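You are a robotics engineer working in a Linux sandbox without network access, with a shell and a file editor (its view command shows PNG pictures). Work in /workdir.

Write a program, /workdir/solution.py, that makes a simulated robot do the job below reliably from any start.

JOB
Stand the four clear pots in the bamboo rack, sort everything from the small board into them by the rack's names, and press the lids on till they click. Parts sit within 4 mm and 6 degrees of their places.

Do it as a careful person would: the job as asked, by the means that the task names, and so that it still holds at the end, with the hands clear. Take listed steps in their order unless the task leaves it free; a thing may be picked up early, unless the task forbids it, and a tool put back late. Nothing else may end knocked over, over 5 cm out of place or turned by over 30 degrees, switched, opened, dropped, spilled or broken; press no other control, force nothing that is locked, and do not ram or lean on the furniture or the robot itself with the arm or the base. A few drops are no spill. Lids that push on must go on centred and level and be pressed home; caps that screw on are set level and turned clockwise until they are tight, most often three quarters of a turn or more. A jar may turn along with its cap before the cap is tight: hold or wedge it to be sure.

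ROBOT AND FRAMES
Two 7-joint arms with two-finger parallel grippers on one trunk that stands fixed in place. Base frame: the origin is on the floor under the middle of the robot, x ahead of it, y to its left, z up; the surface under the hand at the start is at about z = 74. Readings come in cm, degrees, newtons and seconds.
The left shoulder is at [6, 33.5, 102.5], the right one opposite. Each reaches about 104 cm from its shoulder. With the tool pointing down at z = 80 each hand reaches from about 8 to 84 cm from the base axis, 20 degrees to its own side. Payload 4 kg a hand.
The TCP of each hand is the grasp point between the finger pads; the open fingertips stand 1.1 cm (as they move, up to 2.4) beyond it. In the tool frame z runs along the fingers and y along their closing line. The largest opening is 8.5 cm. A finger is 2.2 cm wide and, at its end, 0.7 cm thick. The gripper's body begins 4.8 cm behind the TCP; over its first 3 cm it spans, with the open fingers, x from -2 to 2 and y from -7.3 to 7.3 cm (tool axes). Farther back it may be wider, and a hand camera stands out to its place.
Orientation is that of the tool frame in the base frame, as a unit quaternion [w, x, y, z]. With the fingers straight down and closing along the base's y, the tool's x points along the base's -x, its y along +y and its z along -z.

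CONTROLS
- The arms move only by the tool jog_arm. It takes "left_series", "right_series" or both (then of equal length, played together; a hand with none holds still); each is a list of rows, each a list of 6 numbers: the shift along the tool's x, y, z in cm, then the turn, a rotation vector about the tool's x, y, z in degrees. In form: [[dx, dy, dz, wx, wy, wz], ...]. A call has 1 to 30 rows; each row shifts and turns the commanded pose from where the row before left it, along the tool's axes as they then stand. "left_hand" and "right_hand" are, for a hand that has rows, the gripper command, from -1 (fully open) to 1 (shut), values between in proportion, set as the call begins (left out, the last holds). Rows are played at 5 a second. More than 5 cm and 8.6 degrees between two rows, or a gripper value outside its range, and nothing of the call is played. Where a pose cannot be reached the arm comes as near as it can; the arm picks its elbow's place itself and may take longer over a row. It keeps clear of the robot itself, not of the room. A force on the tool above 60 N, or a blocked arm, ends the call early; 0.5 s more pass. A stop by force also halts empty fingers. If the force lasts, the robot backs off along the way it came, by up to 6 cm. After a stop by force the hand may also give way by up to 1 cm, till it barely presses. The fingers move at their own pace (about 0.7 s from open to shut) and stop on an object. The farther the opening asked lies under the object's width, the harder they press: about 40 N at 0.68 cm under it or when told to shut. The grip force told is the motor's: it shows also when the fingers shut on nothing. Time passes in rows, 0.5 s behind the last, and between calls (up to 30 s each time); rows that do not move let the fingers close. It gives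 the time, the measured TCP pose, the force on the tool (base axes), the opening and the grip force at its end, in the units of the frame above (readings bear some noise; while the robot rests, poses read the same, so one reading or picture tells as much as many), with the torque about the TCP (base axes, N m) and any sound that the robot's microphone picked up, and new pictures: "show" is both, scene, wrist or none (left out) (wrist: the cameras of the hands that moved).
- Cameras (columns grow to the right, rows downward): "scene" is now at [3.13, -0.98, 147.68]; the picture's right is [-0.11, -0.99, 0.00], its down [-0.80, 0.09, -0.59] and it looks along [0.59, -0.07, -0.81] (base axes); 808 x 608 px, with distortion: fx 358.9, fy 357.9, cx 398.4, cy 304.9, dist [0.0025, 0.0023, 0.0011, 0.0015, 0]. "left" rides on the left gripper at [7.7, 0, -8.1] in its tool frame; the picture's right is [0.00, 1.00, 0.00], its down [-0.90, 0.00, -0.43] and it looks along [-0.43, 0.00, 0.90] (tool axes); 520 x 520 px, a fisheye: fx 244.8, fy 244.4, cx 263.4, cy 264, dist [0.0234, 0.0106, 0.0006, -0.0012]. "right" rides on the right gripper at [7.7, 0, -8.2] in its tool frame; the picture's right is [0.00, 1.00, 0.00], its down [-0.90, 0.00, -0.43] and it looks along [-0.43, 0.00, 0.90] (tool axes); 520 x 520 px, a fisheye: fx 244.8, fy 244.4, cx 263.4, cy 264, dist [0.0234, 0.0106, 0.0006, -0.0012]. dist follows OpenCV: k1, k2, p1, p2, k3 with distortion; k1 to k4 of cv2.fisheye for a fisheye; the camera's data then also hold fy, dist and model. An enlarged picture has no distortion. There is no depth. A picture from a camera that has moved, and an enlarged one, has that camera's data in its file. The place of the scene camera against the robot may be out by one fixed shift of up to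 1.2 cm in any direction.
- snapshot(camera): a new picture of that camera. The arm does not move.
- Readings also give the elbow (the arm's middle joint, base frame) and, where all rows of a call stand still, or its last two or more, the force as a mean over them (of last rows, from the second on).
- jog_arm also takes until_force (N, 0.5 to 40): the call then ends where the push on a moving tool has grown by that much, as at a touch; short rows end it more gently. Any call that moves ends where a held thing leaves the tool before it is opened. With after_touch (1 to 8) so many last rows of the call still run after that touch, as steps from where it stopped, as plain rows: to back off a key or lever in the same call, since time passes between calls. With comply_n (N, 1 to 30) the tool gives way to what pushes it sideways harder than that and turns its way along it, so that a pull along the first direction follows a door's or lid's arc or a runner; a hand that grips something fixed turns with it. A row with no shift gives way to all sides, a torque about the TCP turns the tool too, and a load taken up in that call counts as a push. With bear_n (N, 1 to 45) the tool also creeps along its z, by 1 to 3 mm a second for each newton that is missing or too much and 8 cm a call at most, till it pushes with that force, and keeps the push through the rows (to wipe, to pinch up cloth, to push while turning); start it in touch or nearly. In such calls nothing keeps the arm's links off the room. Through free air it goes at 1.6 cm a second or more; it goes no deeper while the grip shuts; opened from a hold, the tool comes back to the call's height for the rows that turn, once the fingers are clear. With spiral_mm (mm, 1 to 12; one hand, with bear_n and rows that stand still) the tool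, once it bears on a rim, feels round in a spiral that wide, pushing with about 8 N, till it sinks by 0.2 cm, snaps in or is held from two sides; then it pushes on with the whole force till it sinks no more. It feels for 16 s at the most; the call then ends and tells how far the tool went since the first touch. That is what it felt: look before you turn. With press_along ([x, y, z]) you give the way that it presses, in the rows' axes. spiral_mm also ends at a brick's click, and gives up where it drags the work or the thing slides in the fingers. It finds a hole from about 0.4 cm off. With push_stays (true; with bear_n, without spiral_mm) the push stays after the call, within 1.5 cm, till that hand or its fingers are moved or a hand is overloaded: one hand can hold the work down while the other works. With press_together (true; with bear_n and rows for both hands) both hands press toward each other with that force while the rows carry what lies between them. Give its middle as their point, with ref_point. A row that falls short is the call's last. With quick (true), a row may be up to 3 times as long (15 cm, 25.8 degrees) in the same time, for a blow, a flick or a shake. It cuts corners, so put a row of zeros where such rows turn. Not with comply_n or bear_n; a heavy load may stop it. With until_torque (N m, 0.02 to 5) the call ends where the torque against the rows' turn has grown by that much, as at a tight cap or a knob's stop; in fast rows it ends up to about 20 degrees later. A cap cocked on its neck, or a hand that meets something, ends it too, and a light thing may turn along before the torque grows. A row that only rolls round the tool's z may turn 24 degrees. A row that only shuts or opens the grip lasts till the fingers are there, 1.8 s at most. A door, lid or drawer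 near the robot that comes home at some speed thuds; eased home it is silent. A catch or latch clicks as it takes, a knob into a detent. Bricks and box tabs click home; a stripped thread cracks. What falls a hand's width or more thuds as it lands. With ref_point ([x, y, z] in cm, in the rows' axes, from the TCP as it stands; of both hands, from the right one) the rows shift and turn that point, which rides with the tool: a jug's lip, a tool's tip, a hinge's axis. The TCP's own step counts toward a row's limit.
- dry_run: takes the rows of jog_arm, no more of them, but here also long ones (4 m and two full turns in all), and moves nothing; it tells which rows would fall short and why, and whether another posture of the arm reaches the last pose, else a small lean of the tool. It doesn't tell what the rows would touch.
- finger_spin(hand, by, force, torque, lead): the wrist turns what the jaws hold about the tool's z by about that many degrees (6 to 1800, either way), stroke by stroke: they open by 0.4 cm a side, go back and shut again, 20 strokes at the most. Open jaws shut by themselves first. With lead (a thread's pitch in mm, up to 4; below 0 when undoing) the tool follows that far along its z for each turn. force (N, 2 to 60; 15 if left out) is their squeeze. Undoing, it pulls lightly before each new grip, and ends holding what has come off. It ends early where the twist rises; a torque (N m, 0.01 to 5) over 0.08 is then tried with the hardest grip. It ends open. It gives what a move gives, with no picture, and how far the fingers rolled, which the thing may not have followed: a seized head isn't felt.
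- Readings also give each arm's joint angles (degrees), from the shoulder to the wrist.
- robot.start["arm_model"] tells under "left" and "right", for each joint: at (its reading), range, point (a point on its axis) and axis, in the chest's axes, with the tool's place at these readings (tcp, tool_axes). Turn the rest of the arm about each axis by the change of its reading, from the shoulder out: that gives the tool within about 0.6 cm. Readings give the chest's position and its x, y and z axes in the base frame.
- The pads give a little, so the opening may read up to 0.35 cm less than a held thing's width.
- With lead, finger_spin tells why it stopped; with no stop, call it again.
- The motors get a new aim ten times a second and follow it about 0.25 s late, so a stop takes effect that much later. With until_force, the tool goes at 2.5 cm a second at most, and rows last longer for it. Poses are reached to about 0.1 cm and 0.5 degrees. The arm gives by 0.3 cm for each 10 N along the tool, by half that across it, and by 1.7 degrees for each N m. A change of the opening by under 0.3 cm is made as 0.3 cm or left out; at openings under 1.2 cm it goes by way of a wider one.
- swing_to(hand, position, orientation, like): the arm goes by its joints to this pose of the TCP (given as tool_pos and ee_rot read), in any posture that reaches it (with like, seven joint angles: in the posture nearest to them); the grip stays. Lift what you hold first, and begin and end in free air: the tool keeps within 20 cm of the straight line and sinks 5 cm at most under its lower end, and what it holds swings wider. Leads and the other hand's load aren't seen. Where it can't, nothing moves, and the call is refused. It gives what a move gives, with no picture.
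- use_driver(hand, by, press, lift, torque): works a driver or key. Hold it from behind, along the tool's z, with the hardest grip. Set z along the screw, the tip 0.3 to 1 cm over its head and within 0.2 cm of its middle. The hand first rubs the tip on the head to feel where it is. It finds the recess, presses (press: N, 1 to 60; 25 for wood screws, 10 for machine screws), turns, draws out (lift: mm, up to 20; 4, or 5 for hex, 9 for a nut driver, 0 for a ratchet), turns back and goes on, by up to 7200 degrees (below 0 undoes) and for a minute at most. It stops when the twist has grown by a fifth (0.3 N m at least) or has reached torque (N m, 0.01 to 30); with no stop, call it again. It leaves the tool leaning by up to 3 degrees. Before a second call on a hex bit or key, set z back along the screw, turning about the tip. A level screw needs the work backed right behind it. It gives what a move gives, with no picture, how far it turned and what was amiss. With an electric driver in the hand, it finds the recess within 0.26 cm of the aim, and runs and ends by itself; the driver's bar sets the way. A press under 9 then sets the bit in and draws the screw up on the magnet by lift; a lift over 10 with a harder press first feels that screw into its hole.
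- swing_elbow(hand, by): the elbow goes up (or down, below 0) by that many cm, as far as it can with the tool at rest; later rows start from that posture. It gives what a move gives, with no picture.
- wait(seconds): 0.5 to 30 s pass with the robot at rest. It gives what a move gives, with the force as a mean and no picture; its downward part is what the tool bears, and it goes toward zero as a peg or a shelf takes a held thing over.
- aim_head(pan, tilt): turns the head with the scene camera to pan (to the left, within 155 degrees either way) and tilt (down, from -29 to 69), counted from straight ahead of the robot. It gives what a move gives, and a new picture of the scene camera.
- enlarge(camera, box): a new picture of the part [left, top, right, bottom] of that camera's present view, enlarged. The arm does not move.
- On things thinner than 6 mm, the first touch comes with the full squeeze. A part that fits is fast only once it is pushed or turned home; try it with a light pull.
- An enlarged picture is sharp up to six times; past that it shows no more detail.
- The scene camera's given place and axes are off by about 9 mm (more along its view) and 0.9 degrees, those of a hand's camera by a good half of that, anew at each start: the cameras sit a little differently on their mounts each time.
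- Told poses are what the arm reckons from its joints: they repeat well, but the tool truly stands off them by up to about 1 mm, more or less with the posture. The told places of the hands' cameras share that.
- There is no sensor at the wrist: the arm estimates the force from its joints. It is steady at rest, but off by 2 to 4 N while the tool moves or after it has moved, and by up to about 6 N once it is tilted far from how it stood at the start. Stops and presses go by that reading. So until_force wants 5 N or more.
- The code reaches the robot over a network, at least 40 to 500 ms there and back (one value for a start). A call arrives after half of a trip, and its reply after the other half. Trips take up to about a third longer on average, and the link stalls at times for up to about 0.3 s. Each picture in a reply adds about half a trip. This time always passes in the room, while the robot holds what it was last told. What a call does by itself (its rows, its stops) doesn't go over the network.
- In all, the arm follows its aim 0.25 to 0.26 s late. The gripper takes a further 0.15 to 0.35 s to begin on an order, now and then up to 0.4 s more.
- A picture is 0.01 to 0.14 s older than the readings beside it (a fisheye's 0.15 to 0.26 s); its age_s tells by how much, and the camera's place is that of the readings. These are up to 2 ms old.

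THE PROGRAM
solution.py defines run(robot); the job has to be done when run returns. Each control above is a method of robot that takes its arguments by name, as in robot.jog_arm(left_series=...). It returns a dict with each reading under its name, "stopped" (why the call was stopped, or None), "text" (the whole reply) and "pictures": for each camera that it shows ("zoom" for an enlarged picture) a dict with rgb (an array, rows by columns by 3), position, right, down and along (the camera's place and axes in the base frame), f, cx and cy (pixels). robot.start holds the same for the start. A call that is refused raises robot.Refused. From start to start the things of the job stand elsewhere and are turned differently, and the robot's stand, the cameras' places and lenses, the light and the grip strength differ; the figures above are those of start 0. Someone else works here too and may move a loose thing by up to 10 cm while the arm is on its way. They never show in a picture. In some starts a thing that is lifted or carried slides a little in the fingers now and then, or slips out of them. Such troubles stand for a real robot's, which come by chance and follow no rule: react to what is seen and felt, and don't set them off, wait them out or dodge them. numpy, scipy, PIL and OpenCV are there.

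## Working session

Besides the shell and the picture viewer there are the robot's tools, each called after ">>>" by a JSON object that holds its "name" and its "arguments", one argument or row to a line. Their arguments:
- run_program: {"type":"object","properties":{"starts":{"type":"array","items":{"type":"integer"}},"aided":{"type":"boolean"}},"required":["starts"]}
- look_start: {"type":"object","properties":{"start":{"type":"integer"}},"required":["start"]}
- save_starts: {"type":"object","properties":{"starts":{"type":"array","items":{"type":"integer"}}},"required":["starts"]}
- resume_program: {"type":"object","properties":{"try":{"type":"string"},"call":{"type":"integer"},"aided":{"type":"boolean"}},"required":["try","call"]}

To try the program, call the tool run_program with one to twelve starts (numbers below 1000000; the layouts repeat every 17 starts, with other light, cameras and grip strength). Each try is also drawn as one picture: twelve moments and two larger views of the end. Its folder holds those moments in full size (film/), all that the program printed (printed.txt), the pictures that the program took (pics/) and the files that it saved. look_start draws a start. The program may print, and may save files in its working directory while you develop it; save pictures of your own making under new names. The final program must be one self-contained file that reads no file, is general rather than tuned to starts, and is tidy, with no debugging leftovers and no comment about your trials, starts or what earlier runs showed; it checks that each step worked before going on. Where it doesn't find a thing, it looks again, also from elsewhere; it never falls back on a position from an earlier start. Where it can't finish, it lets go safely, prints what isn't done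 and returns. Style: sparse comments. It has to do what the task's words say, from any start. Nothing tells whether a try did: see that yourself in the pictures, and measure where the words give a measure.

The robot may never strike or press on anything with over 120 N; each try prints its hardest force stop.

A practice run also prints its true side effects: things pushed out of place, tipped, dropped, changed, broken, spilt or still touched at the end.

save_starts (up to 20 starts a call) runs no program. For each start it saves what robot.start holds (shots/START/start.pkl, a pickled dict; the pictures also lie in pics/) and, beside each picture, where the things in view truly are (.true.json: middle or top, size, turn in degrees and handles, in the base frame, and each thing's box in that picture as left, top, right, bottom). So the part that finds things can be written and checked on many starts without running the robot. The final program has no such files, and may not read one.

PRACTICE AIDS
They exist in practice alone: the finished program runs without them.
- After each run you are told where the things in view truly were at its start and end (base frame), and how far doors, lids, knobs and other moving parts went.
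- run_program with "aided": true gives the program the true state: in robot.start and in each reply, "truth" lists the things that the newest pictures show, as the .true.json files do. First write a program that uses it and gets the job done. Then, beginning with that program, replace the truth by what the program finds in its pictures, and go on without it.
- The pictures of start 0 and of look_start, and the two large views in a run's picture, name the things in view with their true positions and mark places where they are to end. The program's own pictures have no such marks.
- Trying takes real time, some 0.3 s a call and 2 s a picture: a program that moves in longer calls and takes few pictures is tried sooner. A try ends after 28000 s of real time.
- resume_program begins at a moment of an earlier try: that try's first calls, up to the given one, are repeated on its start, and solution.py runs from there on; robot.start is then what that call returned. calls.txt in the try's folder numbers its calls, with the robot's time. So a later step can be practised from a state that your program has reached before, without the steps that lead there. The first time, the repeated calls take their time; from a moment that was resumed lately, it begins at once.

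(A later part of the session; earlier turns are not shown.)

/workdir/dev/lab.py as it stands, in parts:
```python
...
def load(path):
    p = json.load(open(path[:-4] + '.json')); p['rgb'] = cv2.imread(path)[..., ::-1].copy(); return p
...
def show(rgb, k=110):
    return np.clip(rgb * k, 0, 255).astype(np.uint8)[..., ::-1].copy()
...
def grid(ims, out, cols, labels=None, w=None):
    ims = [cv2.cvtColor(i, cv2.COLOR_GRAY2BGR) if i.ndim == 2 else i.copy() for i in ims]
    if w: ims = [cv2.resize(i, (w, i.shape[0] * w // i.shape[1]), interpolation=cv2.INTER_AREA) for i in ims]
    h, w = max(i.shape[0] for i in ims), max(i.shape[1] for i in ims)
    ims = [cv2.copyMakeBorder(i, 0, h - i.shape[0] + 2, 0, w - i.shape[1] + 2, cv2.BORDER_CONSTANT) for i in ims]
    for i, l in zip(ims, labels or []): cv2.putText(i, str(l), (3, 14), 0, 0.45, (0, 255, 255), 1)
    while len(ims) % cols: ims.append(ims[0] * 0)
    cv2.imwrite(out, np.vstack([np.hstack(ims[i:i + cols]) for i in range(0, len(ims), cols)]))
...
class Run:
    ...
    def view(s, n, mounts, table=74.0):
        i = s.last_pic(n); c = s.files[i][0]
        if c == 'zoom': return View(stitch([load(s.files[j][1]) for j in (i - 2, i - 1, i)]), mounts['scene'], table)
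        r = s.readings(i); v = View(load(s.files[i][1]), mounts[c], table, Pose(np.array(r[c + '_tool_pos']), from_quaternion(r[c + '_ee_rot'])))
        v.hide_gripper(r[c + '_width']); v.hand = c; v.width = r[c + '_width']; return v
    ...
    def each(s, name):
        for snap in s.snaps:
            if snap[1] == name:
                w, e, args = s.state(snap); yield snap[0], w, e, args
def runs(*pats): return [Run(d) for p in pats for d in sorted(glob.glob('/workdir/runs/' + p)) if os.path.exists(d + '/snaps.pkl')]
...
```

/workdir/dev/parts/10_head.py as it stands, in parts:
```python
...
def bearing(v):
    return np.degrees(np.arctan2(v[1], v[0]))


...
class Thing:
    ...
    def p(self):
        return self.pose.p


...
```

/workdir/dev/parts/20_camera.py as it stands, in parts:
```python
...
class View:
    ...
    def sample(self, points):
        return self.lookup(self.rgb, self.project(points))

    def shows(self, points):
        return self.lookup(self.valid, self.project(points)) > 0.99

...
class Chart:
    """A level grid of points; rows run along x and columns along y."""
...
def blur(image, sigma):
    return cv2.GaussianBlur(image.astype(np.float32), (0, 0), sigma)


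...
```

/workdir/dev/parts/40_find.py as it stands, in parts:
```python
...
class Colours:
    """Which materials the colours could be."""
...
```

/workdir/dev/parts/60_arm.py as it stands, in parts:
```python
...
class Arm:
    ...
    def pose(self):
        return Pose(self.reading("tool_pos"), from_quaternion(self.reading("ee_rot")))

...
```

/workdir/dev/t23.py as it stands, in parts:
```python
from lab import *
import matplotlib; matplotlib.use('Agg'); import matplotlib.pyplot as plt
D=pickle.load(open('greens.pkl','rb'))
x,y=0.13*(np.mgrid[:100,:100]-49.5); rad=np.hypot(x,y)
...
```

View /workdir/dev/m0.png

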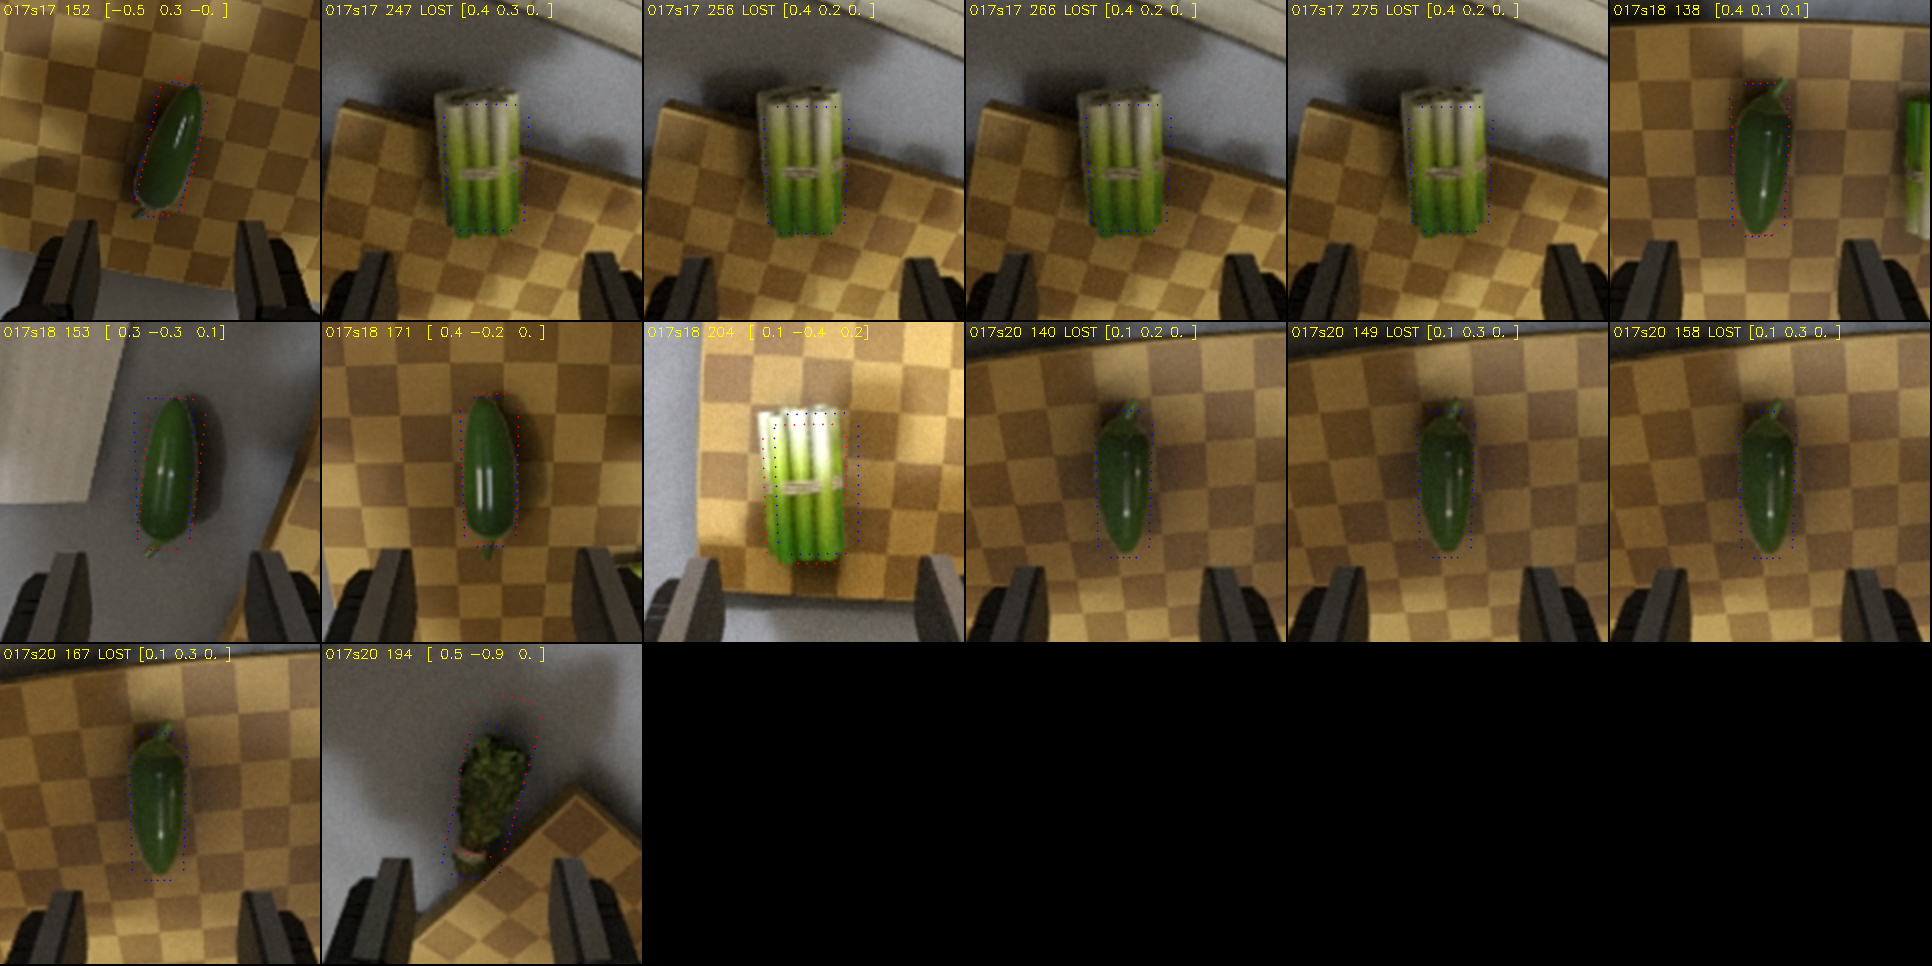

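```bash
cd /workdir/dev; cat >> lab.py <<'EOF'
def scatter(pts, u, v, size=420):
    """pts: list of (x, y, colour, cross)"""
    im = np.full((size, size, 3), 255, np.uint8); P = np.array([p[:2] for p in pts], float); lo, hi = np.nanmin(P, 0), np.nanmax(P, 0); lo, hi = lo - .06 * (hi - lo), hi + .06 * (hi - lo)
    f = lambda x, y: (int((x - lo[0]) / (hi[0] - lo[0]) * size), int(size - (y - lo[1]) / (hi[1] - lo[1]) * size))
    for ax in 0, 1:
        st = min((s for s in (.01, .02, .05, .1, .2, .5, 1, 2, 5, 10) if (hi - lo)[ax] / s < 9), default=10)
        for t in np.arange(np.ceil(lo[ax] / st) * st, hi[ax], st):
            a, b = (f(t, lo[1]), f(t, hi[1])) if ax == 0 else (f(lo[0], t), f(hi[0], t)); cv2.line(im, a, b, (220, 220, 220)); cv2.putText(im, f'{t:.2g}' if abs(t) > 1e-9 else '0', (a[0] + 1, a[1] - 3), 0, .35, (0, 0, 0))
    for x, y, c, cross in pts:
        if np.isfinite(x + y): cv2.drawMarker(im, f(x, y), c, cv2.MARKER_TILTED_CROSS, 6) if cross else cv2.circle(im, f(x, y), 2, c, -1)
    cv2.putText(im, f'x {u}  y {v}', (120, 14), 0, .5, (0, 0, 0)); return im
EOF
python - <<'EOF'
s=open('t23.py').read().replace("import matplotlib; matplotlib.use('Agg'); import matplotlib.pyplot as plt\n","")
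s=s[:s.index('fig,ax')]+'''C={'jalapeno':(0,0,255),'thyme':(255,0,0),'scallion':(0,160,0)}
grid([scatter([(f[u],f[v],C[d['kind']],d['inpot']) for d,f in F if d['fish']==fish],u,v) for fish in (False,True) for u,v in (('light','rel'),('red','blue'),('red','tex'))],'m0.png',3)
'''
open('t23.py','w').write(s)
EOF
python t23.py
```

```text
few scallion 015s17 281 26
few jalapeno 015s17 296 0
few jalapeno 015s17 296 0
few jalapeno 015s17 298 0
few jalapeno 015s17 298 0
few jalapeno 015s17 300 0
few jalapeno 015s17 300 0
few jalapeno 015s17 314 0
few jalapeno 015s17 314 0
few jalapeno 015s17 316 0
few jalapeno 015s17 327 0
few jalapeno 015s17 329 0
few jalapeno 015s17 358 19
few jalapeno 015s17 364 0
few jalapeno 015s17 372 0
few jalapeno 015s17 381 0
few thyme 015s29 214 0
```

View /workdir/dev/m0.png

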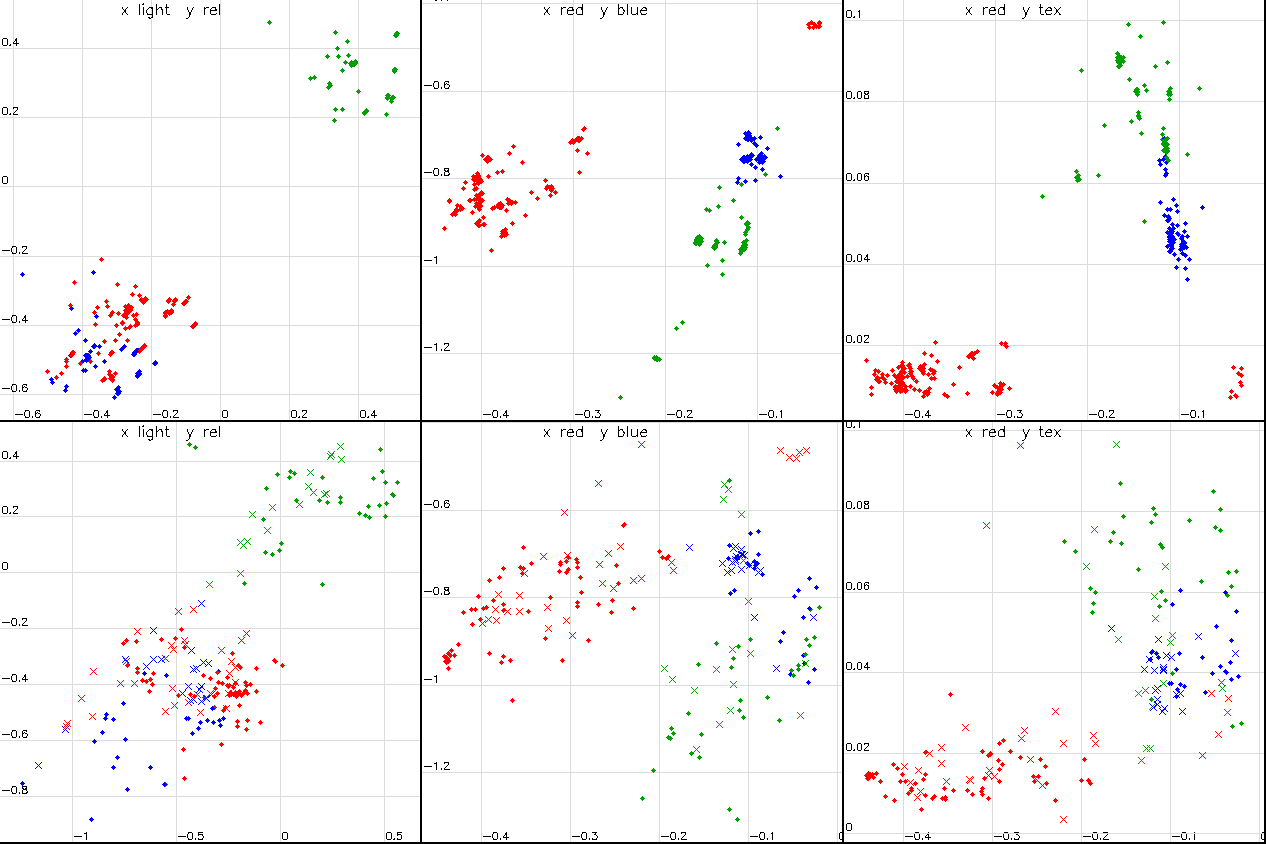

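```bash
cd /workdir/dev; cat > t24.py <<'EOF'
from lab import *
for r in runs(*sys.argv[1:]):
    out={'left':[], 'right':[]}
    for n,w,e,a in r.each('locate'):
        v=r.view(n,e.mounts,w.table); ch=Chart(w.area,74,1.0); ok=v.shows(ch.points)&(norm(ch.points-v.pose.p,axis=2)<45)
        rgb=v.sample(ch.points)[ok]; c=Colours(rgb); m=(np.abs(c.red)<0.12)&(np.abs(c.blue)<0.15)&(c.light>-1.2)
        lo=m&(c.light<np.percentile(c.light[m],15))
        out[v.hand].append(f'{a[0][0][:2]}({np.median(c.red[m])*100:.0f},{np.median(c.blue[m])*100:.0f},L{np.median(c.light[m])*100:.0f}|{np.median(c.red[lo])*100:.0f},{np.median(c.blue[lo])*100:.0f},L{np.median(c.light[lo])*100:.0f})')
    for h in out: print(r.name,h,(1/e.mounts[h].gain).round(),' '.join(out[h][:9]))
EOF
python t24.py '017*' '015_start2*'
```

```text
017s17 left [161. 154. 147.] on(0,-0,L-4|6,-10,L-53) on(1,-1,L-8|6,-10,L-51) ja(1,-0,L10|3,-4,L-27) ja(1,-1,L3|7,-10,L-29) ja(1,-1,L9|6,-10,L-34) th(1,-1,L17|5,-7,L-25)
017s17 right [123. 117. 112.] po(-0,-1,L17|7,-10,L-35) po(-1,1,L19|-0,-3,L-9) po(-0,0,L22|4,-9,L-22) po(-1,1,L28|-1,0,L-4) po(0,-0,L14|4,-10,L-35) po(0,-1,L24|0,-0,L-9) po(0,-0,L-7|3,-6,L-45) po(1,-2,L5|6,-11,L-77) th(1,-1,L13|7,-11,L-36)
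017s18 left [133. 133. 126.] po(1,-3,L-14|5,-8,L-36) po(1,-3,L-9|4,-7,L-40) on(1,-1,L11|5,-9,L-46) on(1,0,L9|4,-8,L-26) ja(-0,1,L12|2,-3,L-21) ja(2,-2,L5|5,-8,L-40) ja(0,1,L14|-0,2,L-11) th(1,-1,L-3|5,-8,L-30)
017s18 right [97. 95. 87.] po(-0,0,L29|5,-8,L-16) po(-0,1,L32|1,-5,L-1) po(0,1,L25|4,-8,L-18) po(0,1,L25|1,-1,L-3) po(0,1,L26|3,-6,L-3) po(1,0,L20|1,-2,L-17) sc(0,2,L47|4,-6,L19) li(3,-2,L5|6,-12,L-52) li(-0,2,L43|-1,2,L25)
017s20 left [135. 136. 136.] po(1,-4,L7|7,-11,L-32) po(2,-4,L5|6,-10,L-37) on(1,-1,L8|7,-10,L-33) on(-0,0,L7|6,-10,L-25) on(0,-0,L23|7,-11,L-13) ja(-0,0,L12|3,-4,L-23) ja(-0,0,L11|3,-3,L-21) ja(-0,0,L16|3,-4,L-18) ja(-0,0,L15|3,-4,L-20)
017s20 right [127. 127. 122.] po(0,1,L24|8,-11,L-30) po(0,1,L28|1,-5,L-3) po(0,1,L22|5,-11,L-26) po(1,-0,L29|1,-1,L7) po(1,-0,L-1|3,-8,L-28) po(1,-1,L23|1,-1,L-5) sc(0,1,L42|7,-9,L2) li(1,-1,L-10|4,-6,L-49) li(2,-2,L17|6,-10,L-21)
015s28 left [138. 133. 128.] 
015s28 right [122. 119. 113.] po(0,-1,L9|6,-9,L-26) po(0,-1,L19|6,-9,L-14) po(0,-1,L6|6,-9,L-27) po(0,-1,L12|6,-9,L-21) po(0,-2,L19|6,-9,L-19) po(-0,-1,L25|6,-9,L-13) po(-0,-1,L19|6,-9,L-19) po(0,-1,L14|6,-9,L-25) po(0,-1,L23|4,-9,L-13)
015s29 left [113. 111. 109.] po(0,-2,L-10|3,-8,L-33) po(0,-2,L-1|0,-4,L-24) po(1,-3,L-16|4,-9,L-38) po(1,-3,L-19|1,-3,L-41) on(0,-0,L1|6,-8,L-33) po(1,-1,L1|-0,-1,L-43) ja(0,0,L2|-1,1,L-21) po(2,-3,L-10|3,-5,L-39) ja(1,-1,L13|6,-9,L-25)
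015s29 right [105. 109. 110.] po(1,2,L17|1,-3,L-15) po(1,2,L23|1,1,L-5) po(1,-0,L1|2,-3,L-23) po(1,-0,L8|2,-3,L-15) th(5,-4,L28|7,-8,L-14) po(2,-1,L27|3,-4,L-20) sc(1,1,L17|5,-3,L-18) po(1,-1,L17|4,-7,L-23) li(1,-0,L-3|2,-3,L-34)
```

```bash
cd /workdir/dev; python - <<'EOF'
from lab import *
r=Run('017_start17'); last={}
for i,(n,k,x) in enumerate(r.log):
    for t in (x or {}).get('truth',[]):
        if any(s in t['name'] for s in ('scallion','board')):
            c=(tuple(t['centre']),t['yaw'])
            if last.get(t['name'])!=c: print(i+1,t['name'],c); last[t['name']]=c
for n,w,e,a in r.each('survey'): print(n, w.board and (w.board.p, bearing(w.board.pose.R[:,0]).round()), end='; ')
EOF
echo; grep -v "survey\|choose" ../runs/017_start18/notes.txt | cut -c1-230 | sed -n '30,95p'
```

```text
1 scallion bunch ((39.8, 19.2, 76.4), -26.0)
193 scallion bunch ((39.9, 18.9, 76.4), -25.0)
194 scallion bunch ((39.9, 18.8, 76.4), -25.0)
195 scallion bunch ((40.0, 18.6, 76.4), -24.0)
196 scallion bunch ((40.1, 18.2, 76.4), -24.0)
214 scallion bunch ((40.1, 18.1, 76.4), -23.0)
215 scallion bunch ((40.2, 17.9, 76.4), -23.0)
216 scallion bunch ((40.2, 17.8, 76.4), -23.0)
232 scallion bunch ((40.3, 17.7, 76.4), -23.0)
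4 None; 27 (array([49.03, 22.1 , 75.4 ]), np.float64(-0.0)); 87 (array([50.12, 23.3 , 75.37]), np.float64(0.0)); 124 (array([50.12, 23.3 , 75.37]), np.float64(0.0)); 128 (array([50.12, 23.3 , 75.37]), np.float64(0.0)); 132 (array([50.12, 23.3 , 75.37]), np.float64(0.0)); 146 (array([50.12, 23.3 , 75.37]), np.float64(0.0)); 184 (array([50.12, 23.3 , 75.37]), np.float64(0.0)); 202 (array([50.12, 23.3 , 75.37]), np.float64(0.0)); 220 (array([50.28, 22.59, 75.37]), np.float64(2.0)); 240 (array([50.35, 22.33, 75.37]), np.float64(3.0)); 250 (array([50.42, 22.22, 75.37]), np.float64(4.0)); 259 (array([50.42, 22.22, 75.37]), np.float64(3.0)); 269 (array([50.42, 22.22, 75.37]), np.float64(4.0)); 278 (array([50.42, 22.22, 75.37]), np.float64(4.0)); 282 (array([50.42, 22.22, 75.37]), np.float64(4.0)); 304 (array([50.42, 22.22, 75.37]), np.float64(3.0)); 
[81] find_seat (3, load(pot [ 0.13  4.26 -0.17])) -> [ 66.54 -21.    80.02] rack err[0.04 0.1 ] z75.0 t0 pot err[ 0.04 -0.  ] z80.1 t3
[83] feel ([ 62.51 -20.3   79.4 ]y-100) -> 0.54 at [ 62.59 -20.24  79.94]y-100r1p0 w0.51 gf32 F[-0.2 -0.5  1.2] stop
[86] locate (pot@[ 66.82 -20.86  80.21]tilt2) ->  pot@[ 66.74 -20.9   80.02]tilt0 err[0.04 0.1 ] z77.3 t0
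[86] do (pot, 3) ->  
[93] locate (onion@[75.14 20.62 75.72]yaw-0) ->  onion@[75.41 20.78 75.72]yaw0 err[ 0.11 -0.02] z75.6 t0
[95] feel ([75.08 20.59 77.17]y30r-0p-15) -> 0.00 at [75.08 20.6  77.17]y30r-0p-15 w5.21 gf0 F[ 0.4 -0.2  2.3] 
[98] squeeze (3.30, 6) ->  at [75.08 20.59 77.2 ]y30r-0p-15 w3.04 gf7 F[ 0.3 -0.1  2.4] 
[100] carry (left, ..) -> [67.97  8.77 78.89]y150r-0p15 at [67.99  8.73 84.69]y150r-0p15 w3.04 gf7 F[ 2.1  0.4 -0.3]  j[20. 48. -1. 72. -2. 45. 11.]
[101] find_seat (0, load(onion [0.01 0.   1.52])) -> [66.66  9.45 80.02] rack err[-0.06  0.15] z75.0 t0 pot err[-0.04 -0.05] z77.3 t0
[103] feel ([67.96  8.7  78.89]y150r-0p15) -> 0.06 at [67.97  8.74 78.95]y150r0p15 w3.04 gf7 F[0.5 0.3 1.2] 
[106] inspect (0) -> (onion@[68.45  8.6  76.72]yaw-0) onion@[68.45  8.6  76.72]yaw-0 err[ 0.15 -0.1 ] z76.7 t41
[106] do (onion, 0) ->  
[108] locate (onion@[68.   28.12 75.72]yaw-0) ->  onion@[68.25 28.12 75.72]yaw0 err[ 0.15 -0.18] z75.6 t0
[110] feel ([68.25 28.12 77.22]y180) -> -0.04 at [68.2  28.15 77.18]y-180 w5.17 gf0 F[1.2 1.7 0.6] 
[113] squeeze (3.30, 6) ->  at [68.21 28.15 77.21]y180 w3.12 gf11 F[1.9 1.1 0.8] 
[115] carry (left, ..) -> [67.87  8.91 80.95]y150r-0p15 at [68.    8.86 84.72]y150r0p15 w3.12 gf11 F[ 0.5  0.8 -0.3]  j[19. 48. -1. 72. -3. 45. 12.]
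[116] find_seat (0, load(onion [0.04 0.   1.49])) -> [66.77  9.36 80.02] rack err[-0.01  0.05] z75.0 t0 pot err[ 0.07 -0.04] z77.3 t0
[118] feel ([68.05  8.62 80.95]y150r-0p15) -> 0.48 at [68.01  8.58 81.43]y150r-0p15 w3.12 gf10 F[ 1.7 -0.5  0.6] stop
[121] inspect (0) -> () onion@[68.53  8.5  76.72]yaw-0 err[ 0.43 -0.4 ] z76.7 t43; onion@[68.37  8.37 76.72]yaw-30 err[ 0.27 -0.53] z76.7 t43
[121] do (onion, 0) SETBACK the onion does not show in its pot
[128] do (onion, 0) SETBACK there is no way to take the onion
[132] do (onion, 0) SETBACK there is no way to take the onion
[138] locate (jalapeno@[55.85 23.55 76.52]yaw90) ->  jalapeno@[55.78 23.49 76.52]yaw90 err[0.38 0.09] z76.4 t0
[140] feel ([55.78 23.49 78.26]y90) -> -0.05 at [55.77 23.5  78.21]y90 w3.91 gf0 F[ 0.9 -1.   0.9] 
[143] squeeze (2.00, 6) ->  at [55.77 23.5  78.22]y90 w1.92 gf15 F[ 0.9 -1.   1.1] 
[145] carry (left, ..) -> [67.81 -0.7  79.06]y90r-15p0 at [67.87 -0.69 84.34]y90r-15p0 w1.92 gf15 F[-0.1  0.2  0.2]  j[29. 56. -7. 58. 17. 55. 49.]
[146] find_seat (1, load(jalapeno [ 0.02 -0.    1.7 ])) -> [66.78 -0.43 80.02] rack err[0.05 0.08] z75.0 t0 pot err[0.08 0.07] z77.3 t0
[148] feel ([67.94 -0.41 79.06]y90r-15p0) -> -0.05 at [67.96 -0.44 79.01]y90r-15p-0 w1.92 gf16 F[1.3 0.7 0.8] 
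[151] inspect (1) -> (jalapeno@[68.52 -0.72 76.12]yaw90) jalapeno@[68.52 -0.72 76.12]yaw90 err[0.32 0.18] z76.0 t0
[151] do (jalapeno, 1) ->  
[153] locate (jalapeno@[54.83 42.73 75.12]yaw15) ->  jalapeno@[54.9  42.49 75.12]yaw10 err[ 0.3  -0.31] z75.0 t0
[155] feel ([54.9  42.49 76.71]y-170) -> -0.05 at [54.88 42.4  76.66]y-170 w3.88 gf0 F[0.5 1.  0.8] 
[157] STOPPED stopped in row 3 (left hand): the held thing left the tool; the commanded pose is now the measured one
[158] squeeze (2.00, 6) ->  at [54.91 42.39 76.65]y-170 w1.92 gf16 F[0.9 0.5 0.9] 
[160] STOPPED stopped in row 6 (left hand): the held thing left the tool; the commanded pose is now the measured one
[162] carry (left, ..) SETBACK the jalapeno slipped out of the fingers
[162] do (jalapeno, 1) SETBACK the jalapeno slipped out of the fingers
[171] locate (jalapeno@[54.23 30.68 76.52]yaw0) ->  jalapeno@[54.36 30.65 76.52]yaw0 err[ 0.36 -0.25] z76.5 t64
[173] feel ([54.36 30.65 78.26]y180) -> 0.00 at [54.37 30.67 78.26]y180 w3.91 gf0 F[ 0.1 -0.5  1.4] 
[176] squeeze (2.00, 6) ->  at [54.37 30.68 78.29]y180 w1.96 gf16 F[-0.5 -0.3  4.1] 
[178] carry (left, ..) -> [65.69 -0.03 79.13]y135r0p15 at [65.81  0.   84.82]y135r0p15 w1.96 gf16 F[0.4 0.7 0. ]  j[24. 51. -5. 66. -2. 48. 19.]
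[179] find_seat (1, load(jalapeno [-0.02  0.    1.77])) -> [66.9  -0.59 80.02] rack err[0.07 0.01] z75.0 t0 pot err[0.   0.01] z77.3 t0
[181] feel ([65.9   0.12 79.13]y135r0p15) -> 0.06 at [65.81  0.02 79.2 ]y135r0p15 w1.92 gf15 F[ 0.2 -0.6  3.2] 
[184] inspect (1) -> (jalapeno@[66.56 -0.79 76.12]yaw135) jalapeno@[68.55 -0.79 76.12]yaw90 err[0.65 0.01] z76.0 t0; jalapeno@[66.56 -0.79 76.12]yaw135 err[ 0.76 -0.79] z76.7 t76
[184] do (jalapeno, 1) ->  
[186] locate (thyme@[68.21 36.46 75.02]yaw60) ->  thyme@[68.21 36.36 75.02]yaw65 err[0.21 0.06] z74.9 t0
[188] feel ([69.29 37.8  76.74]y53) -> -0.02 at [69.28 37.81 76.72]y53 w4.31 gf0 F[ 0.4 -0.9  2.3] 
[190] STOPPED stopped in row 3 (left hand): the held thing left the tool; the commanded pose is now the measured one
[191] squeeze (2.40, 6) ->  at [69.34 37.74 76.74]y53 w2.20 gf12 F[ 0.5 -0.1 -0.5] 
[194] carry (left, ..) -> [ 67.75 -10.64  79.44]y-0r0p-15 at [ 67.8  -10.71  85.23]y-0r0p-15 w2.20 gf12 F[ 0.1  0.9 -0.2]  j[ 33.  67. -24.  33.  34.  72. 132.]
[195] find_seat (2, load(thyme [1.78 0.   1.72])) -> [ 66.99 -10.73  80.02] rack err[0.25 0.07] z75.0 t0 pot err[0.29 0.07] z77.3 t0
[197] feel ([ 68.11 -10.47  79.44]y-0r0p-15) -> 0.01 at [ 68.18 -10.42  79.45]y0r-0p-15 w2.20 gf12 F[ 1.1 -1.1  1.3] 
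[200] inspect (2) -> (thyme@[ 67.19 -10.47  76.02]yaw0) thyme@[ 67.19 -10.47  76.02]yaw0 err[0.49 0.03] z75.9 t0
[200] do (thyme, 2) ->  
[204] locate (scallion@[48.9  23.3  76.57]yaw95) ->  scallion@[48.49 22.87 76.57]yaw95 err[ 0.09 -0.43] z76.4 t0
[206] feel ([48.5  22.73 78.26]y-85r0p15) -> -0.01 at [48.57 22.72 78.24]y-85r0p15 w5.00 gf0 F[ 1.6 -1.3 -0.7] 
[210] squeeze (3.10, 6) ->  at [48.57 22.71 78.25]y-85r0p15 w2.64 gf14 F[ 1.7 -1.3 -0.7] 
[212] carry (right, ..) -> [ 66.91 -21.03  79.14]y-90 at [ 66.79 -20.98  84.74]y-90 w2.64 gf13 F[ 0.1 -1.3 -1.5]  j[ 22.  54.  25.  62. -21.  69.  91.]
[213] find_seat (3, load(scallion [-0.27 -0.    1.66])) -> [ 66.78 -20.93  80.02] rack err[0.11 0.09] z75.0 t0 pot err[0.08 0.07] z77.3 t0
[215] feel ([ 66.93 -20.91  79.14]y-90) -> -0.03 at [ 66.89 -20.94  79.11]y-90 w2.64 gf13 F[0.6 0.4 0.2] 
[218] inspect (3) -> (jalapeno@[ 66.77 -22.01  76.12]yaw105) scallion@[ 66.9  -21.21  76.17]yaw90 err[-0.   -0.31] z76.0 t0
[218] do (scallion, 3) SETBACK the scallion does not show in its pot
[232] locate (lid@[ 85.89 -38.27  74.72]tilt0) ->  lid@[ 85.87 -38.13  74.72]tilt0 err[-0.03 -0.03] z75.6 t0
[234] feel ([ 85.3  -38.13  77.93]y180r0p24) -> -0.04 at [ 85.23 -38.1   77.85]y-180r0p24 w4.48 gf0 F[ 1.4 -0.3 -0.8] 
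[237] carry (right, [[66.66 -0.73 80.17  0.  ]]) -> [66.55 -1.36 83.33]y-100r0p24 at [66.66 -1.42 87.07]y-100r-0p24 w2.43 gf35 F[ 0.5 -1.2 -2.6]  j[ 28.  53.  23.  64. -46.  63.  85.]
[238] check_grip (load(lid [-0.68  0.    3.15])) ->  lid@[66.78 -0.78 83.74]tilt0 err[-0.02  0.02] z84.8 t1
```

```bash
cd /workdir/dev; grep -v "survey\|choose" ../runs/017_start20/notes.txt | cut -c1-215 | awk -F'[][]' '($2>=100 && $2<=136) || ($2>=194)' | grep -v "find_seat\|squeeze"
```

```text
[102] carry (left, ..) -> [69.46  8.65 78.75]y150r-0p15 at [69.5   8.59 84.71]y150r0p15 w3.15 gf10 F[-1.5  0.7 -1.9]  j[22. 50.  5. 68. -9. 47. 16.]
[105] feel ([69.67  8.52 78.75]y150r-0p15) -> 0.04 at [69.6   8.45 78.79]y150r0p15 w3.15 gf10 F[-1.6  1.3 -0.7] 
[108] inspect (0) -> (onion@[70.51  8.29 76.61]yaw0) onion@[70.51  8.29 76.61]yaw0 err[ 0.01 -0.11] z76.6 t0
[108] do (onion, 0) ->  
[110] locate (onion@[75.43 36.68 75.61]yaw0) ->  onion@[75.76 36.7  75.61]yaw-0 err[-0.04 -0.1 ] z75.6 t0
[112] feel ([75.43 36.9  77.06]y150r-0p15) -> -0.07 at [75.35 36.95 76.96]y150r-0p15 w5.25 gf0 F[-0.9  0.  -1.8] 
[117] carry (left, ..) -> [69.39  8.68 80.81]y150r-0p15 at [69.39  8.63 84.34]y150r-0p15 w3.09 gf12 F[-1.1 -0.1 -1.8]  j[22. 50.  4. 68. -8. 48. 15.]
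[120] feel ([69.52  8.46 80.81]y150r-0p15) -> 0.27 at [69.58  8.39 81.08]y150r-0p15 w3.09 gf13 F[-1.1 -0.2  2.3] 
[123] inspect (0) -> (onion@[66.26  9.74 76.61]yaw-0, onion@[70.53  8.31 76.61]yaw0) onion@[66.26  9.74 76.61]yaw-0 err[ 0.16 -0.16] z76.6 t83; onion@[70.53  8.31 76.61]yaw0 err[ 0.03 -0.09] z76.6 t0
[123] do (onion, 0) ->  
[125] locate (onion@[52.09 42.89 75.61]yaw0) ->  onion@[52.36 42.92 75.61]yaw-0 err[-0.04 -0.18] z75.6 t0
[127] feel ([52.36 42.92 77.11]y90) -> -0.09 at [52.27 42.92 77.02]y90 w4.41 gf0 F[-1.7 -0.5  0.3] 
[132] carry (left, ..) -> [68.18  9.6  80.  ]y135r0p15 at [68.19  9.58 84.49]y135r-0p15 w3.13 gf13 F[ 0.8  1.  -1.7]  j[16. 49. -2. 71. -8. 47. 32.]
[135] feel ([68.35  9.43 80.  ]y135r0p15) -> 0.39 at [68.32  9.44 80.39]y135r-0p15 w3.13 gf13 F[-2.4  0.5 -0.4] stop
[194] locate (thyme@[68.18 26.13 74.91]yaw125) ->  thyme@[68.88 25.19 74.91]yaw125 err[ 0.48 -0.91] z74.9 t0
[196] feel ([69.47 24.87 76.63]y125) -> -0.11 at [69.47 24.88 76.52]y125 w3.49 gf0 F[0.1 1.  1. ] 
[201] carry (left, ..) -> [ 67.99 -11.13  78.98]y135r0p15 at [ 67.91 -11.19  84.98]y135r0p15 w2.16 gf11 F[-2.3  0.8 -2.5]  j[34. 63.  1. 40. -4. 62. 12.]
[204] feel ([ 68.15 -11.07  78.98]y135r0p15) -> -0.05 at [ 68.12 -11.1   78.93]y135r-0p15 w2.16 gf12 F[0.2 1.3 0.2] 
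[207] inspect (2) -> (thyme@[ 67.44 -10.58  75.91]yaw135) thyme@[ 67.44 -10.58  75.91]yaw135 err[-0.06 -0.08] z75.9 t0
[207] do (thyme, 2) ->  
[211] locate (scallion@[46.05 28.47 76.46]yaw-80) ->  scallion@[46.18 28.37 76.46]yaw-80 err[-0.02  0.27] z76.4 t0
[213] feel ([45.51 28.25 77.85]y-80r15p0) -> -0.03 at [45.58 28.39 77.84]y-80r15p0 w5.00 gf0 F[ 1.4 -0.5 -0.3] 
[218] carry (right, ..) -> [ 67.48 -21.33  78.88]y-90 at [ 67.64 -21.32  84.15]y-90 w2.83 gf8 F[ 0.  -1.2  0.1]  j[ 16.  54.  13.  60. -11.  67.  86.]
[221] feel ([ 67.77 -21.31  78.88]y-90) -> -0.04 at [ 67.71 -21.25  78.84]y-90 w2.83 gf7 F[ 0.4 -0.9  0.3] 
[224] inspect (3) -> (scallion@[ 67.56 -21.37  76.06]yaw-90) scallion@[ 67.56 -21.37  76.06]yaw-90 err[0.06 0.23] z76.0 t0
[224] do (scallion, 3) ->  
[232] locate (lid@[81.78 25.64 74.61]tilt0) ->  lid@[81.87 25.58 74.61]tilt0 err[-0.03 -0.02] z75.6 t0
[234] feel ([81.45 25.69 77.8 ]y165r-0p18) -> -0.02 at [81.54 25.69 77.81]y165r-0p18 w4.47 gf0 F[-0.7  0.8 -1.1] 
[237] carry (left, [[68.19  9.34 80.06  0.  ]]) -> [68.1   9.69 83.24]y105r-0p18 at [68.17  9.68 86.91]y105r0p18 w2.44 gf40 F[-1.   1.5 -1.9]  j[  8.  52. -12.  63.  -8.  58.  64.]
[238] check_grip (load(lid [-0.63  0.    3.13])) ->  lid@[68.21  9.23 83.58]tilt1 err[-0.09 -0.07] z84.8 t0
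[240] feel ([68.16  9.7  82.99]y105r-0p18) -> 1.22 at [68.22  9.7  84.21]y105r-0p19 w2.44 gf41 F[-1.   0.  -2.8] stop
[243] carry (left, [[68.23  9.23 80.06  0.  ]]) -> [68.16  9.7  83.39]y105r-0p18 at [68.21  9.68 87.  ]y105r-0p18 w2.44 gf41 F[-0.7  0.9 -1.7]  j[  7.  51. -12.  63.  -8.  57.  64.]
[244] check_grip (load(lid [-0.6   0.07  3.3 ])) ->  lid@[68.27  9.26 83.66]tilt0 err[-0.03 -0.04] z84.9 t1
[246] feel ([68.17  9.71 83.  ]y105r-0p18) -> 0.91 at [68.21  9.69 83.91]y105r-0p18 w2.44 gf41 F[0.3 1.7 1.5] stop
[250] HEARD snap
[250] STOPPED stopped in row 10 (left hand): it sank and bears again, or is held from two sides; the commanded pose is now the measured one
[253] locate (lid@[68.63  8.39 79.7 ]tilt2) ->  lid@[68.38  8.77 80.06]tilt0 err[-0.02 -0.13] z81.1 t0
[253] do (lid, 0) ->  
[256] locate (lid@[ 65.16 -39.33  74.61]tilt0) ->  lid@[ 65.17 -39.3   74.61]tilt0 err[0.07 0.  ] z75.6 t0
[258] feel ([ 65.02 -39.1   77.73]y-53r0p-10) -> 0.07 at [ 65.11 -39.09  77.81]y-53r0p-10 w4.56 gf0 F[-0.3  0.4  1.2] 
[261] carry (right, [[ 67.65 -11.47  80.06   0.  ]]) -> [ 67.44 -11.37  83.22]y-23r-0p-10 at [ 67.31 -11.3   86.83]y-22r-0p-10 w2.44 gf41 F[ 1.4 -0.6 -0.2]  j[ 30.  50.  15.  64.  -5.  60. 139.]
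[262] check_grip (load(lid [ 0.33 -0.    3.15])) ->  lid@[ 67.62 -11.47  83.54]tilt0 err[ 0.12 -0.07] z84.7 t0
[264] feel ([ 67.28 -11.11  82.96]y-22r0p-10) -> 0.37 at [ 67.32 -11.1   83.33]y-22r1p-10 w2.44 gf41 F[ 2.2 -0.2  2.8] stop
[266] HEARD snap
[270] locate (lid@[ 68.02 -11.22  79.84]tilt1) ->  lid@[ 67.79 -11.21  80.06]tilt0 err[-0.01 -0.01] z81.1 t0
[270] do (lid, 2) ->  
[272] locate (lid@[ 46.98 -39.77  74.61]tilt0) ->  lid@[ 46.99 -39.73  74.61]tilt0 err[-0.01 -0.03] z75.6 t0
[274] feel ([ 46.99 -39.73  77.58]y-53) -> -0.01 at [ 46.83 -39.69  77.57]y-53 w4.47 gf0 F[1.8 0.3 1.6] 
[277] carry (right, [[ 67.33 -21.52  80.06   0.  ]]) -> [ 67.33 -21.39  83.05]y-93 at [ 67.34 -21.41  86.55]y-93 w2.44 gf41 F[-1.  -0.8 -0.2]  j[ 22.  53.  28.  60. -24.  72.  90.]
[278] check_grip (load(lid [-0.13  0.    2.99])) ->  lid@[ 67.33 -21.57  83.45]tilt0 err[ 0.03 -0.07] z84.6 t0
[280] feel ([ 67.49 -21.42  82.76]y-93) -> 0.36 at [ 67.43 -21.46  83.12]y-93 w2.44 gf41 F[ 0.1 -1.5 -0.4] stop
[282] HEARD snap
[286] locate (lid@[ 67.6  -21.59  79.86]tilt1) ->  lid@[ 67.55 -21.5   80.06]tilt0 err[-0.05  0.  ] z81.1 t0
[286] do (lid, 3) ->  
```

```bash
cd /workdir/dev; cat > t25.py <<'EOF'
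from lab import *
D=pickle.load(open('greens.pkl','rb')); ims=[];L=[]
sel=[d for d in D if d['kind']==sys.argv[1] and d['fish'] and d['dist']<float(sys.argv[2])]
print(len(sel))
for d in sel[::max(1,len(sel)//16)][:16]:
    rgb=d['rgb'][:100,:100].astype(np.float32); c=Colours(blur(rgb,0.8))
    M=cv2.getRotationMatrix2D((49.5,49.5),-d['yaw'],1); M[:,2]-=15
    im=cv2.resize(cv2.warpAffine(show(rgb,150),M,(70,70)),None,fx=4,fy=4,interpolation=cv2.INTER_CUBIC)
    mk=cv2.resize(cv2.warpAffine(np.uint8(c.leaf)*255,M,(70,70)),None,fx=4,fy=4)
    cs,_=cv2.findContours(np.uint8(mk>127),cv2.RETR_LIST,cv2.CHAIN_APPROX_NONE); cv2.drawContours(im,cs,-1,(255,0,255),1); cv2.drawMarker(im,(140,140),(0,0,255),0,10)
    ims.append(im);L.append(d['tag'])
grid(ims,'m0.png',6,L)
EOF
python t25.py thyme 24
```

```text
36
```

View /workdir/dev/m0.png

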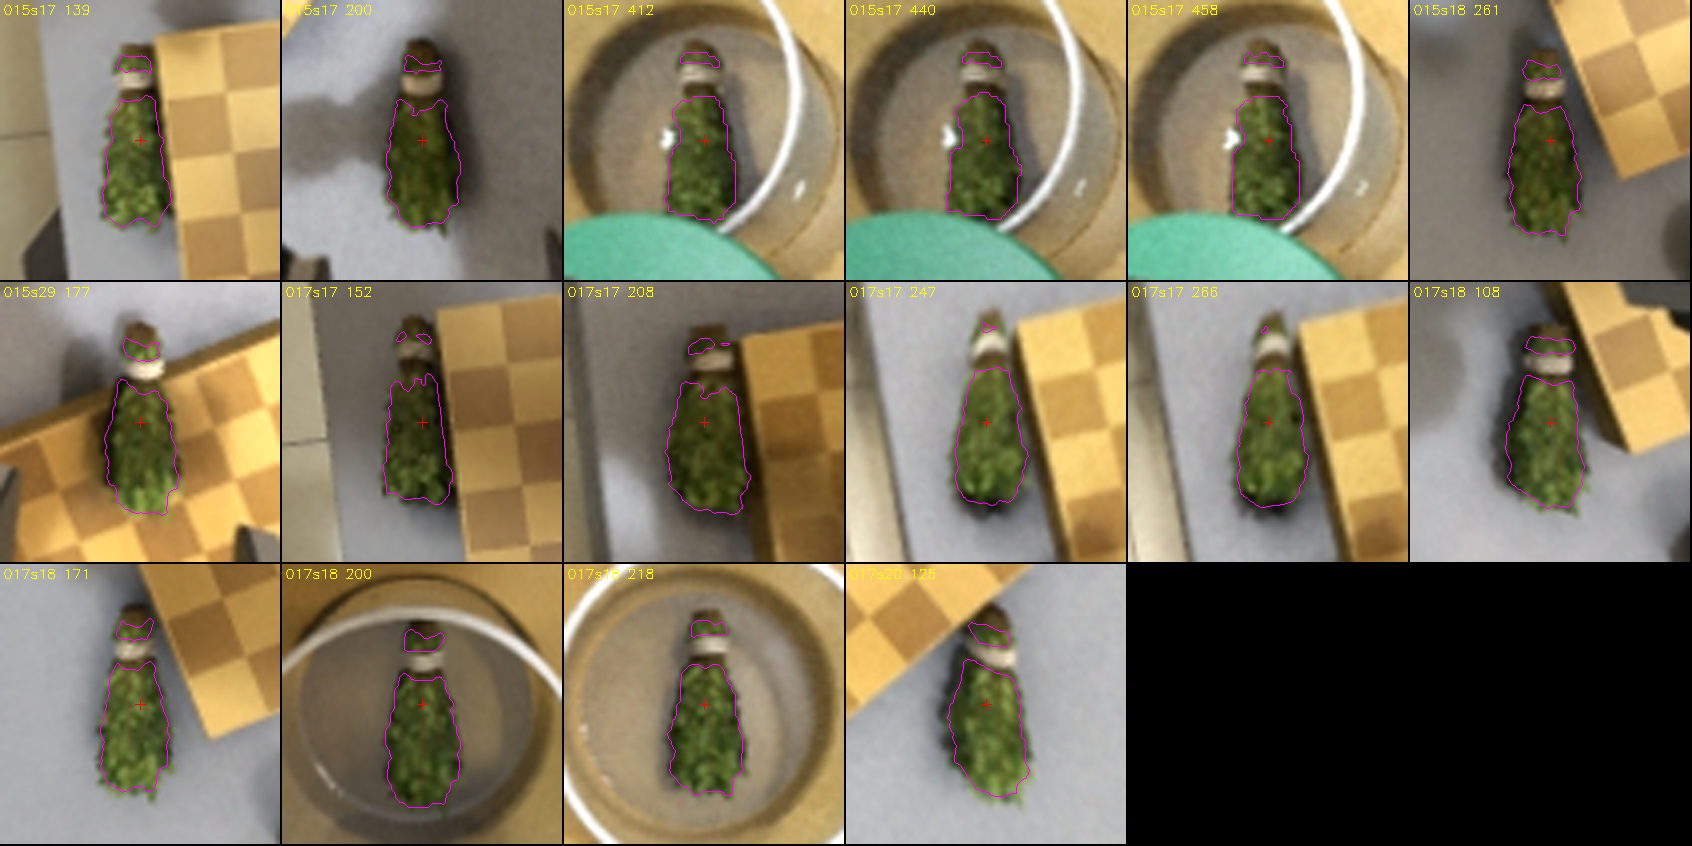

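```bash
cd /workdir/dev; cat > t26.py <<'EOF'
# mean aligned appearance and leaf probability
from lab import *
D=pickle.load(open('greens.pkl','rb')); ims=[]
for k in ('thyme','jalapeno','scallion'):
  for fish in (False,True):
    A=[];B=[]
    for d in D:
        if d['kind']!=k or d['fish']!=fish or d['inpot']: continue
        rgb=d['rgb'][:100,:100].astype(np.float32); c=Colours(blur(rgb,0.8))
        M=cv2.getRotationMatrix2D((49.5,49.5),-d['yaw'],1); M[:,2]-=15
        A.append(cv2.warpAffine(rgb,M,(70,70))); B.append(cv2.warpAffine(np.float32(c.leaf),M,(70,70)))
    a,b=np.median(A,0),np.mean(B,0)
    im=cv2.resize(show(a,150),None,fx=4,fy=4,interpolation=cv2.INTER_CUBIC); mk=cv2.resize(b,None,fx=4,fy=4)
    cs,_=cv2.findContours(np.uint8(mk>0.5),cv2.RETR_LIST,cv2.CHAIN_APPROX_NONE); cv2.drawContours(im,cs,-1,(255,0,255),1); cv2.drawMarker(im,(140,140),(0,0,255),0,10); ims.append(im)
    print(k,fish,' '.join(f'{(i-34.5)*.13:.1f}:{b[i].sum()*.13/2:.2f}' for i in range(8,63,3)))
grid(ims,'m0.png',6)
EOF
python t26.py
```

```text
thyme False -3.4:0.00 -3.1:0.02 -2.7:0.22 -2.3:0.20 -1.9:0.18 -1.5:0.31 -1.1:0.55 -0.7:0.80 -0.3:1.01 0.1:1.08 0.5:1.15 0.8:1.20 1.2:1.20 1.6:1.15 2.0:1.08 2.4:0.78 2.8:0.31 3.2:0.02 3.6:0.00
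thyme True -3.4:0.01 -3.1:0.06 -2.7:0.17 -2.3:0.18 -1.9:0.04 -1.5:0.24 -1.1:0.56 -0.7:0.78 -0.3:0.86 0.1:0.97 0.5:1.04 0.8:1.11 1.2:1.12 1.6:1.13 2.0:1.12 2.4:0.90 2.8:0.34 3.2:0.08 3.6:0.04
jalapeno False -3.4:0.01 -3.1:0.09 -2.7:0.29 -2.3:0.46 -1.9:0.68 -1.5:0.84 -1.1:1.00 -0.7:1.04 -0.3:1.07 0.1:1.10 0.5:1.07 0.8:0.96 1.2:0.75 1.6:0.66 2.0:0.56 2.4:0.49 2.8:0.33 3.2:0.09 3.6:0.00
jalapeno True -3.4:0.00 -3.1:0.05 -2.7:0.28 -2.3:0.40 -1.9:0.56 -1.5:0.68 -1.1:0.72 -0.7:0.83 -0.3:0.89 0.1:0.84 0.5:0.79 0.8:0.79 1.2:0.71 1.6:0.64 2.0:0.54 2.4:0.43 2.8:0.29 3.2:0.02 3.6:0.00
scallion False -3.4:0.00 -3.1:0.00 -2.7:0.02 -2.3:0.08 -1.9:0.40 -1.5:0.64 -1.1:0.86 -0.7:1.14 -0.3:1.00 0.1:1.37 0.5:1.37 0.8:1.59 1.2:1.61 1.6:1.62 2.0:1.60 2.4:1.56 2.8:0.83 3.2:0.40 3.6:0.03
scallion True -3.4:0.02 -3.1:0.04 -2.7:0.09 -2.3:0.26 -1.9:0.46 -1.5:0.67 -1.1:0.95 -0.7:0.97 -0.3:1.11 0.1:1.12 0.5:1.13 0.8:1.38 1.2:1.48 1.6:1.46 2.0:1.45 2.4:1.41 2.8:1.00 3.2:0.48 3.6:0.12
```

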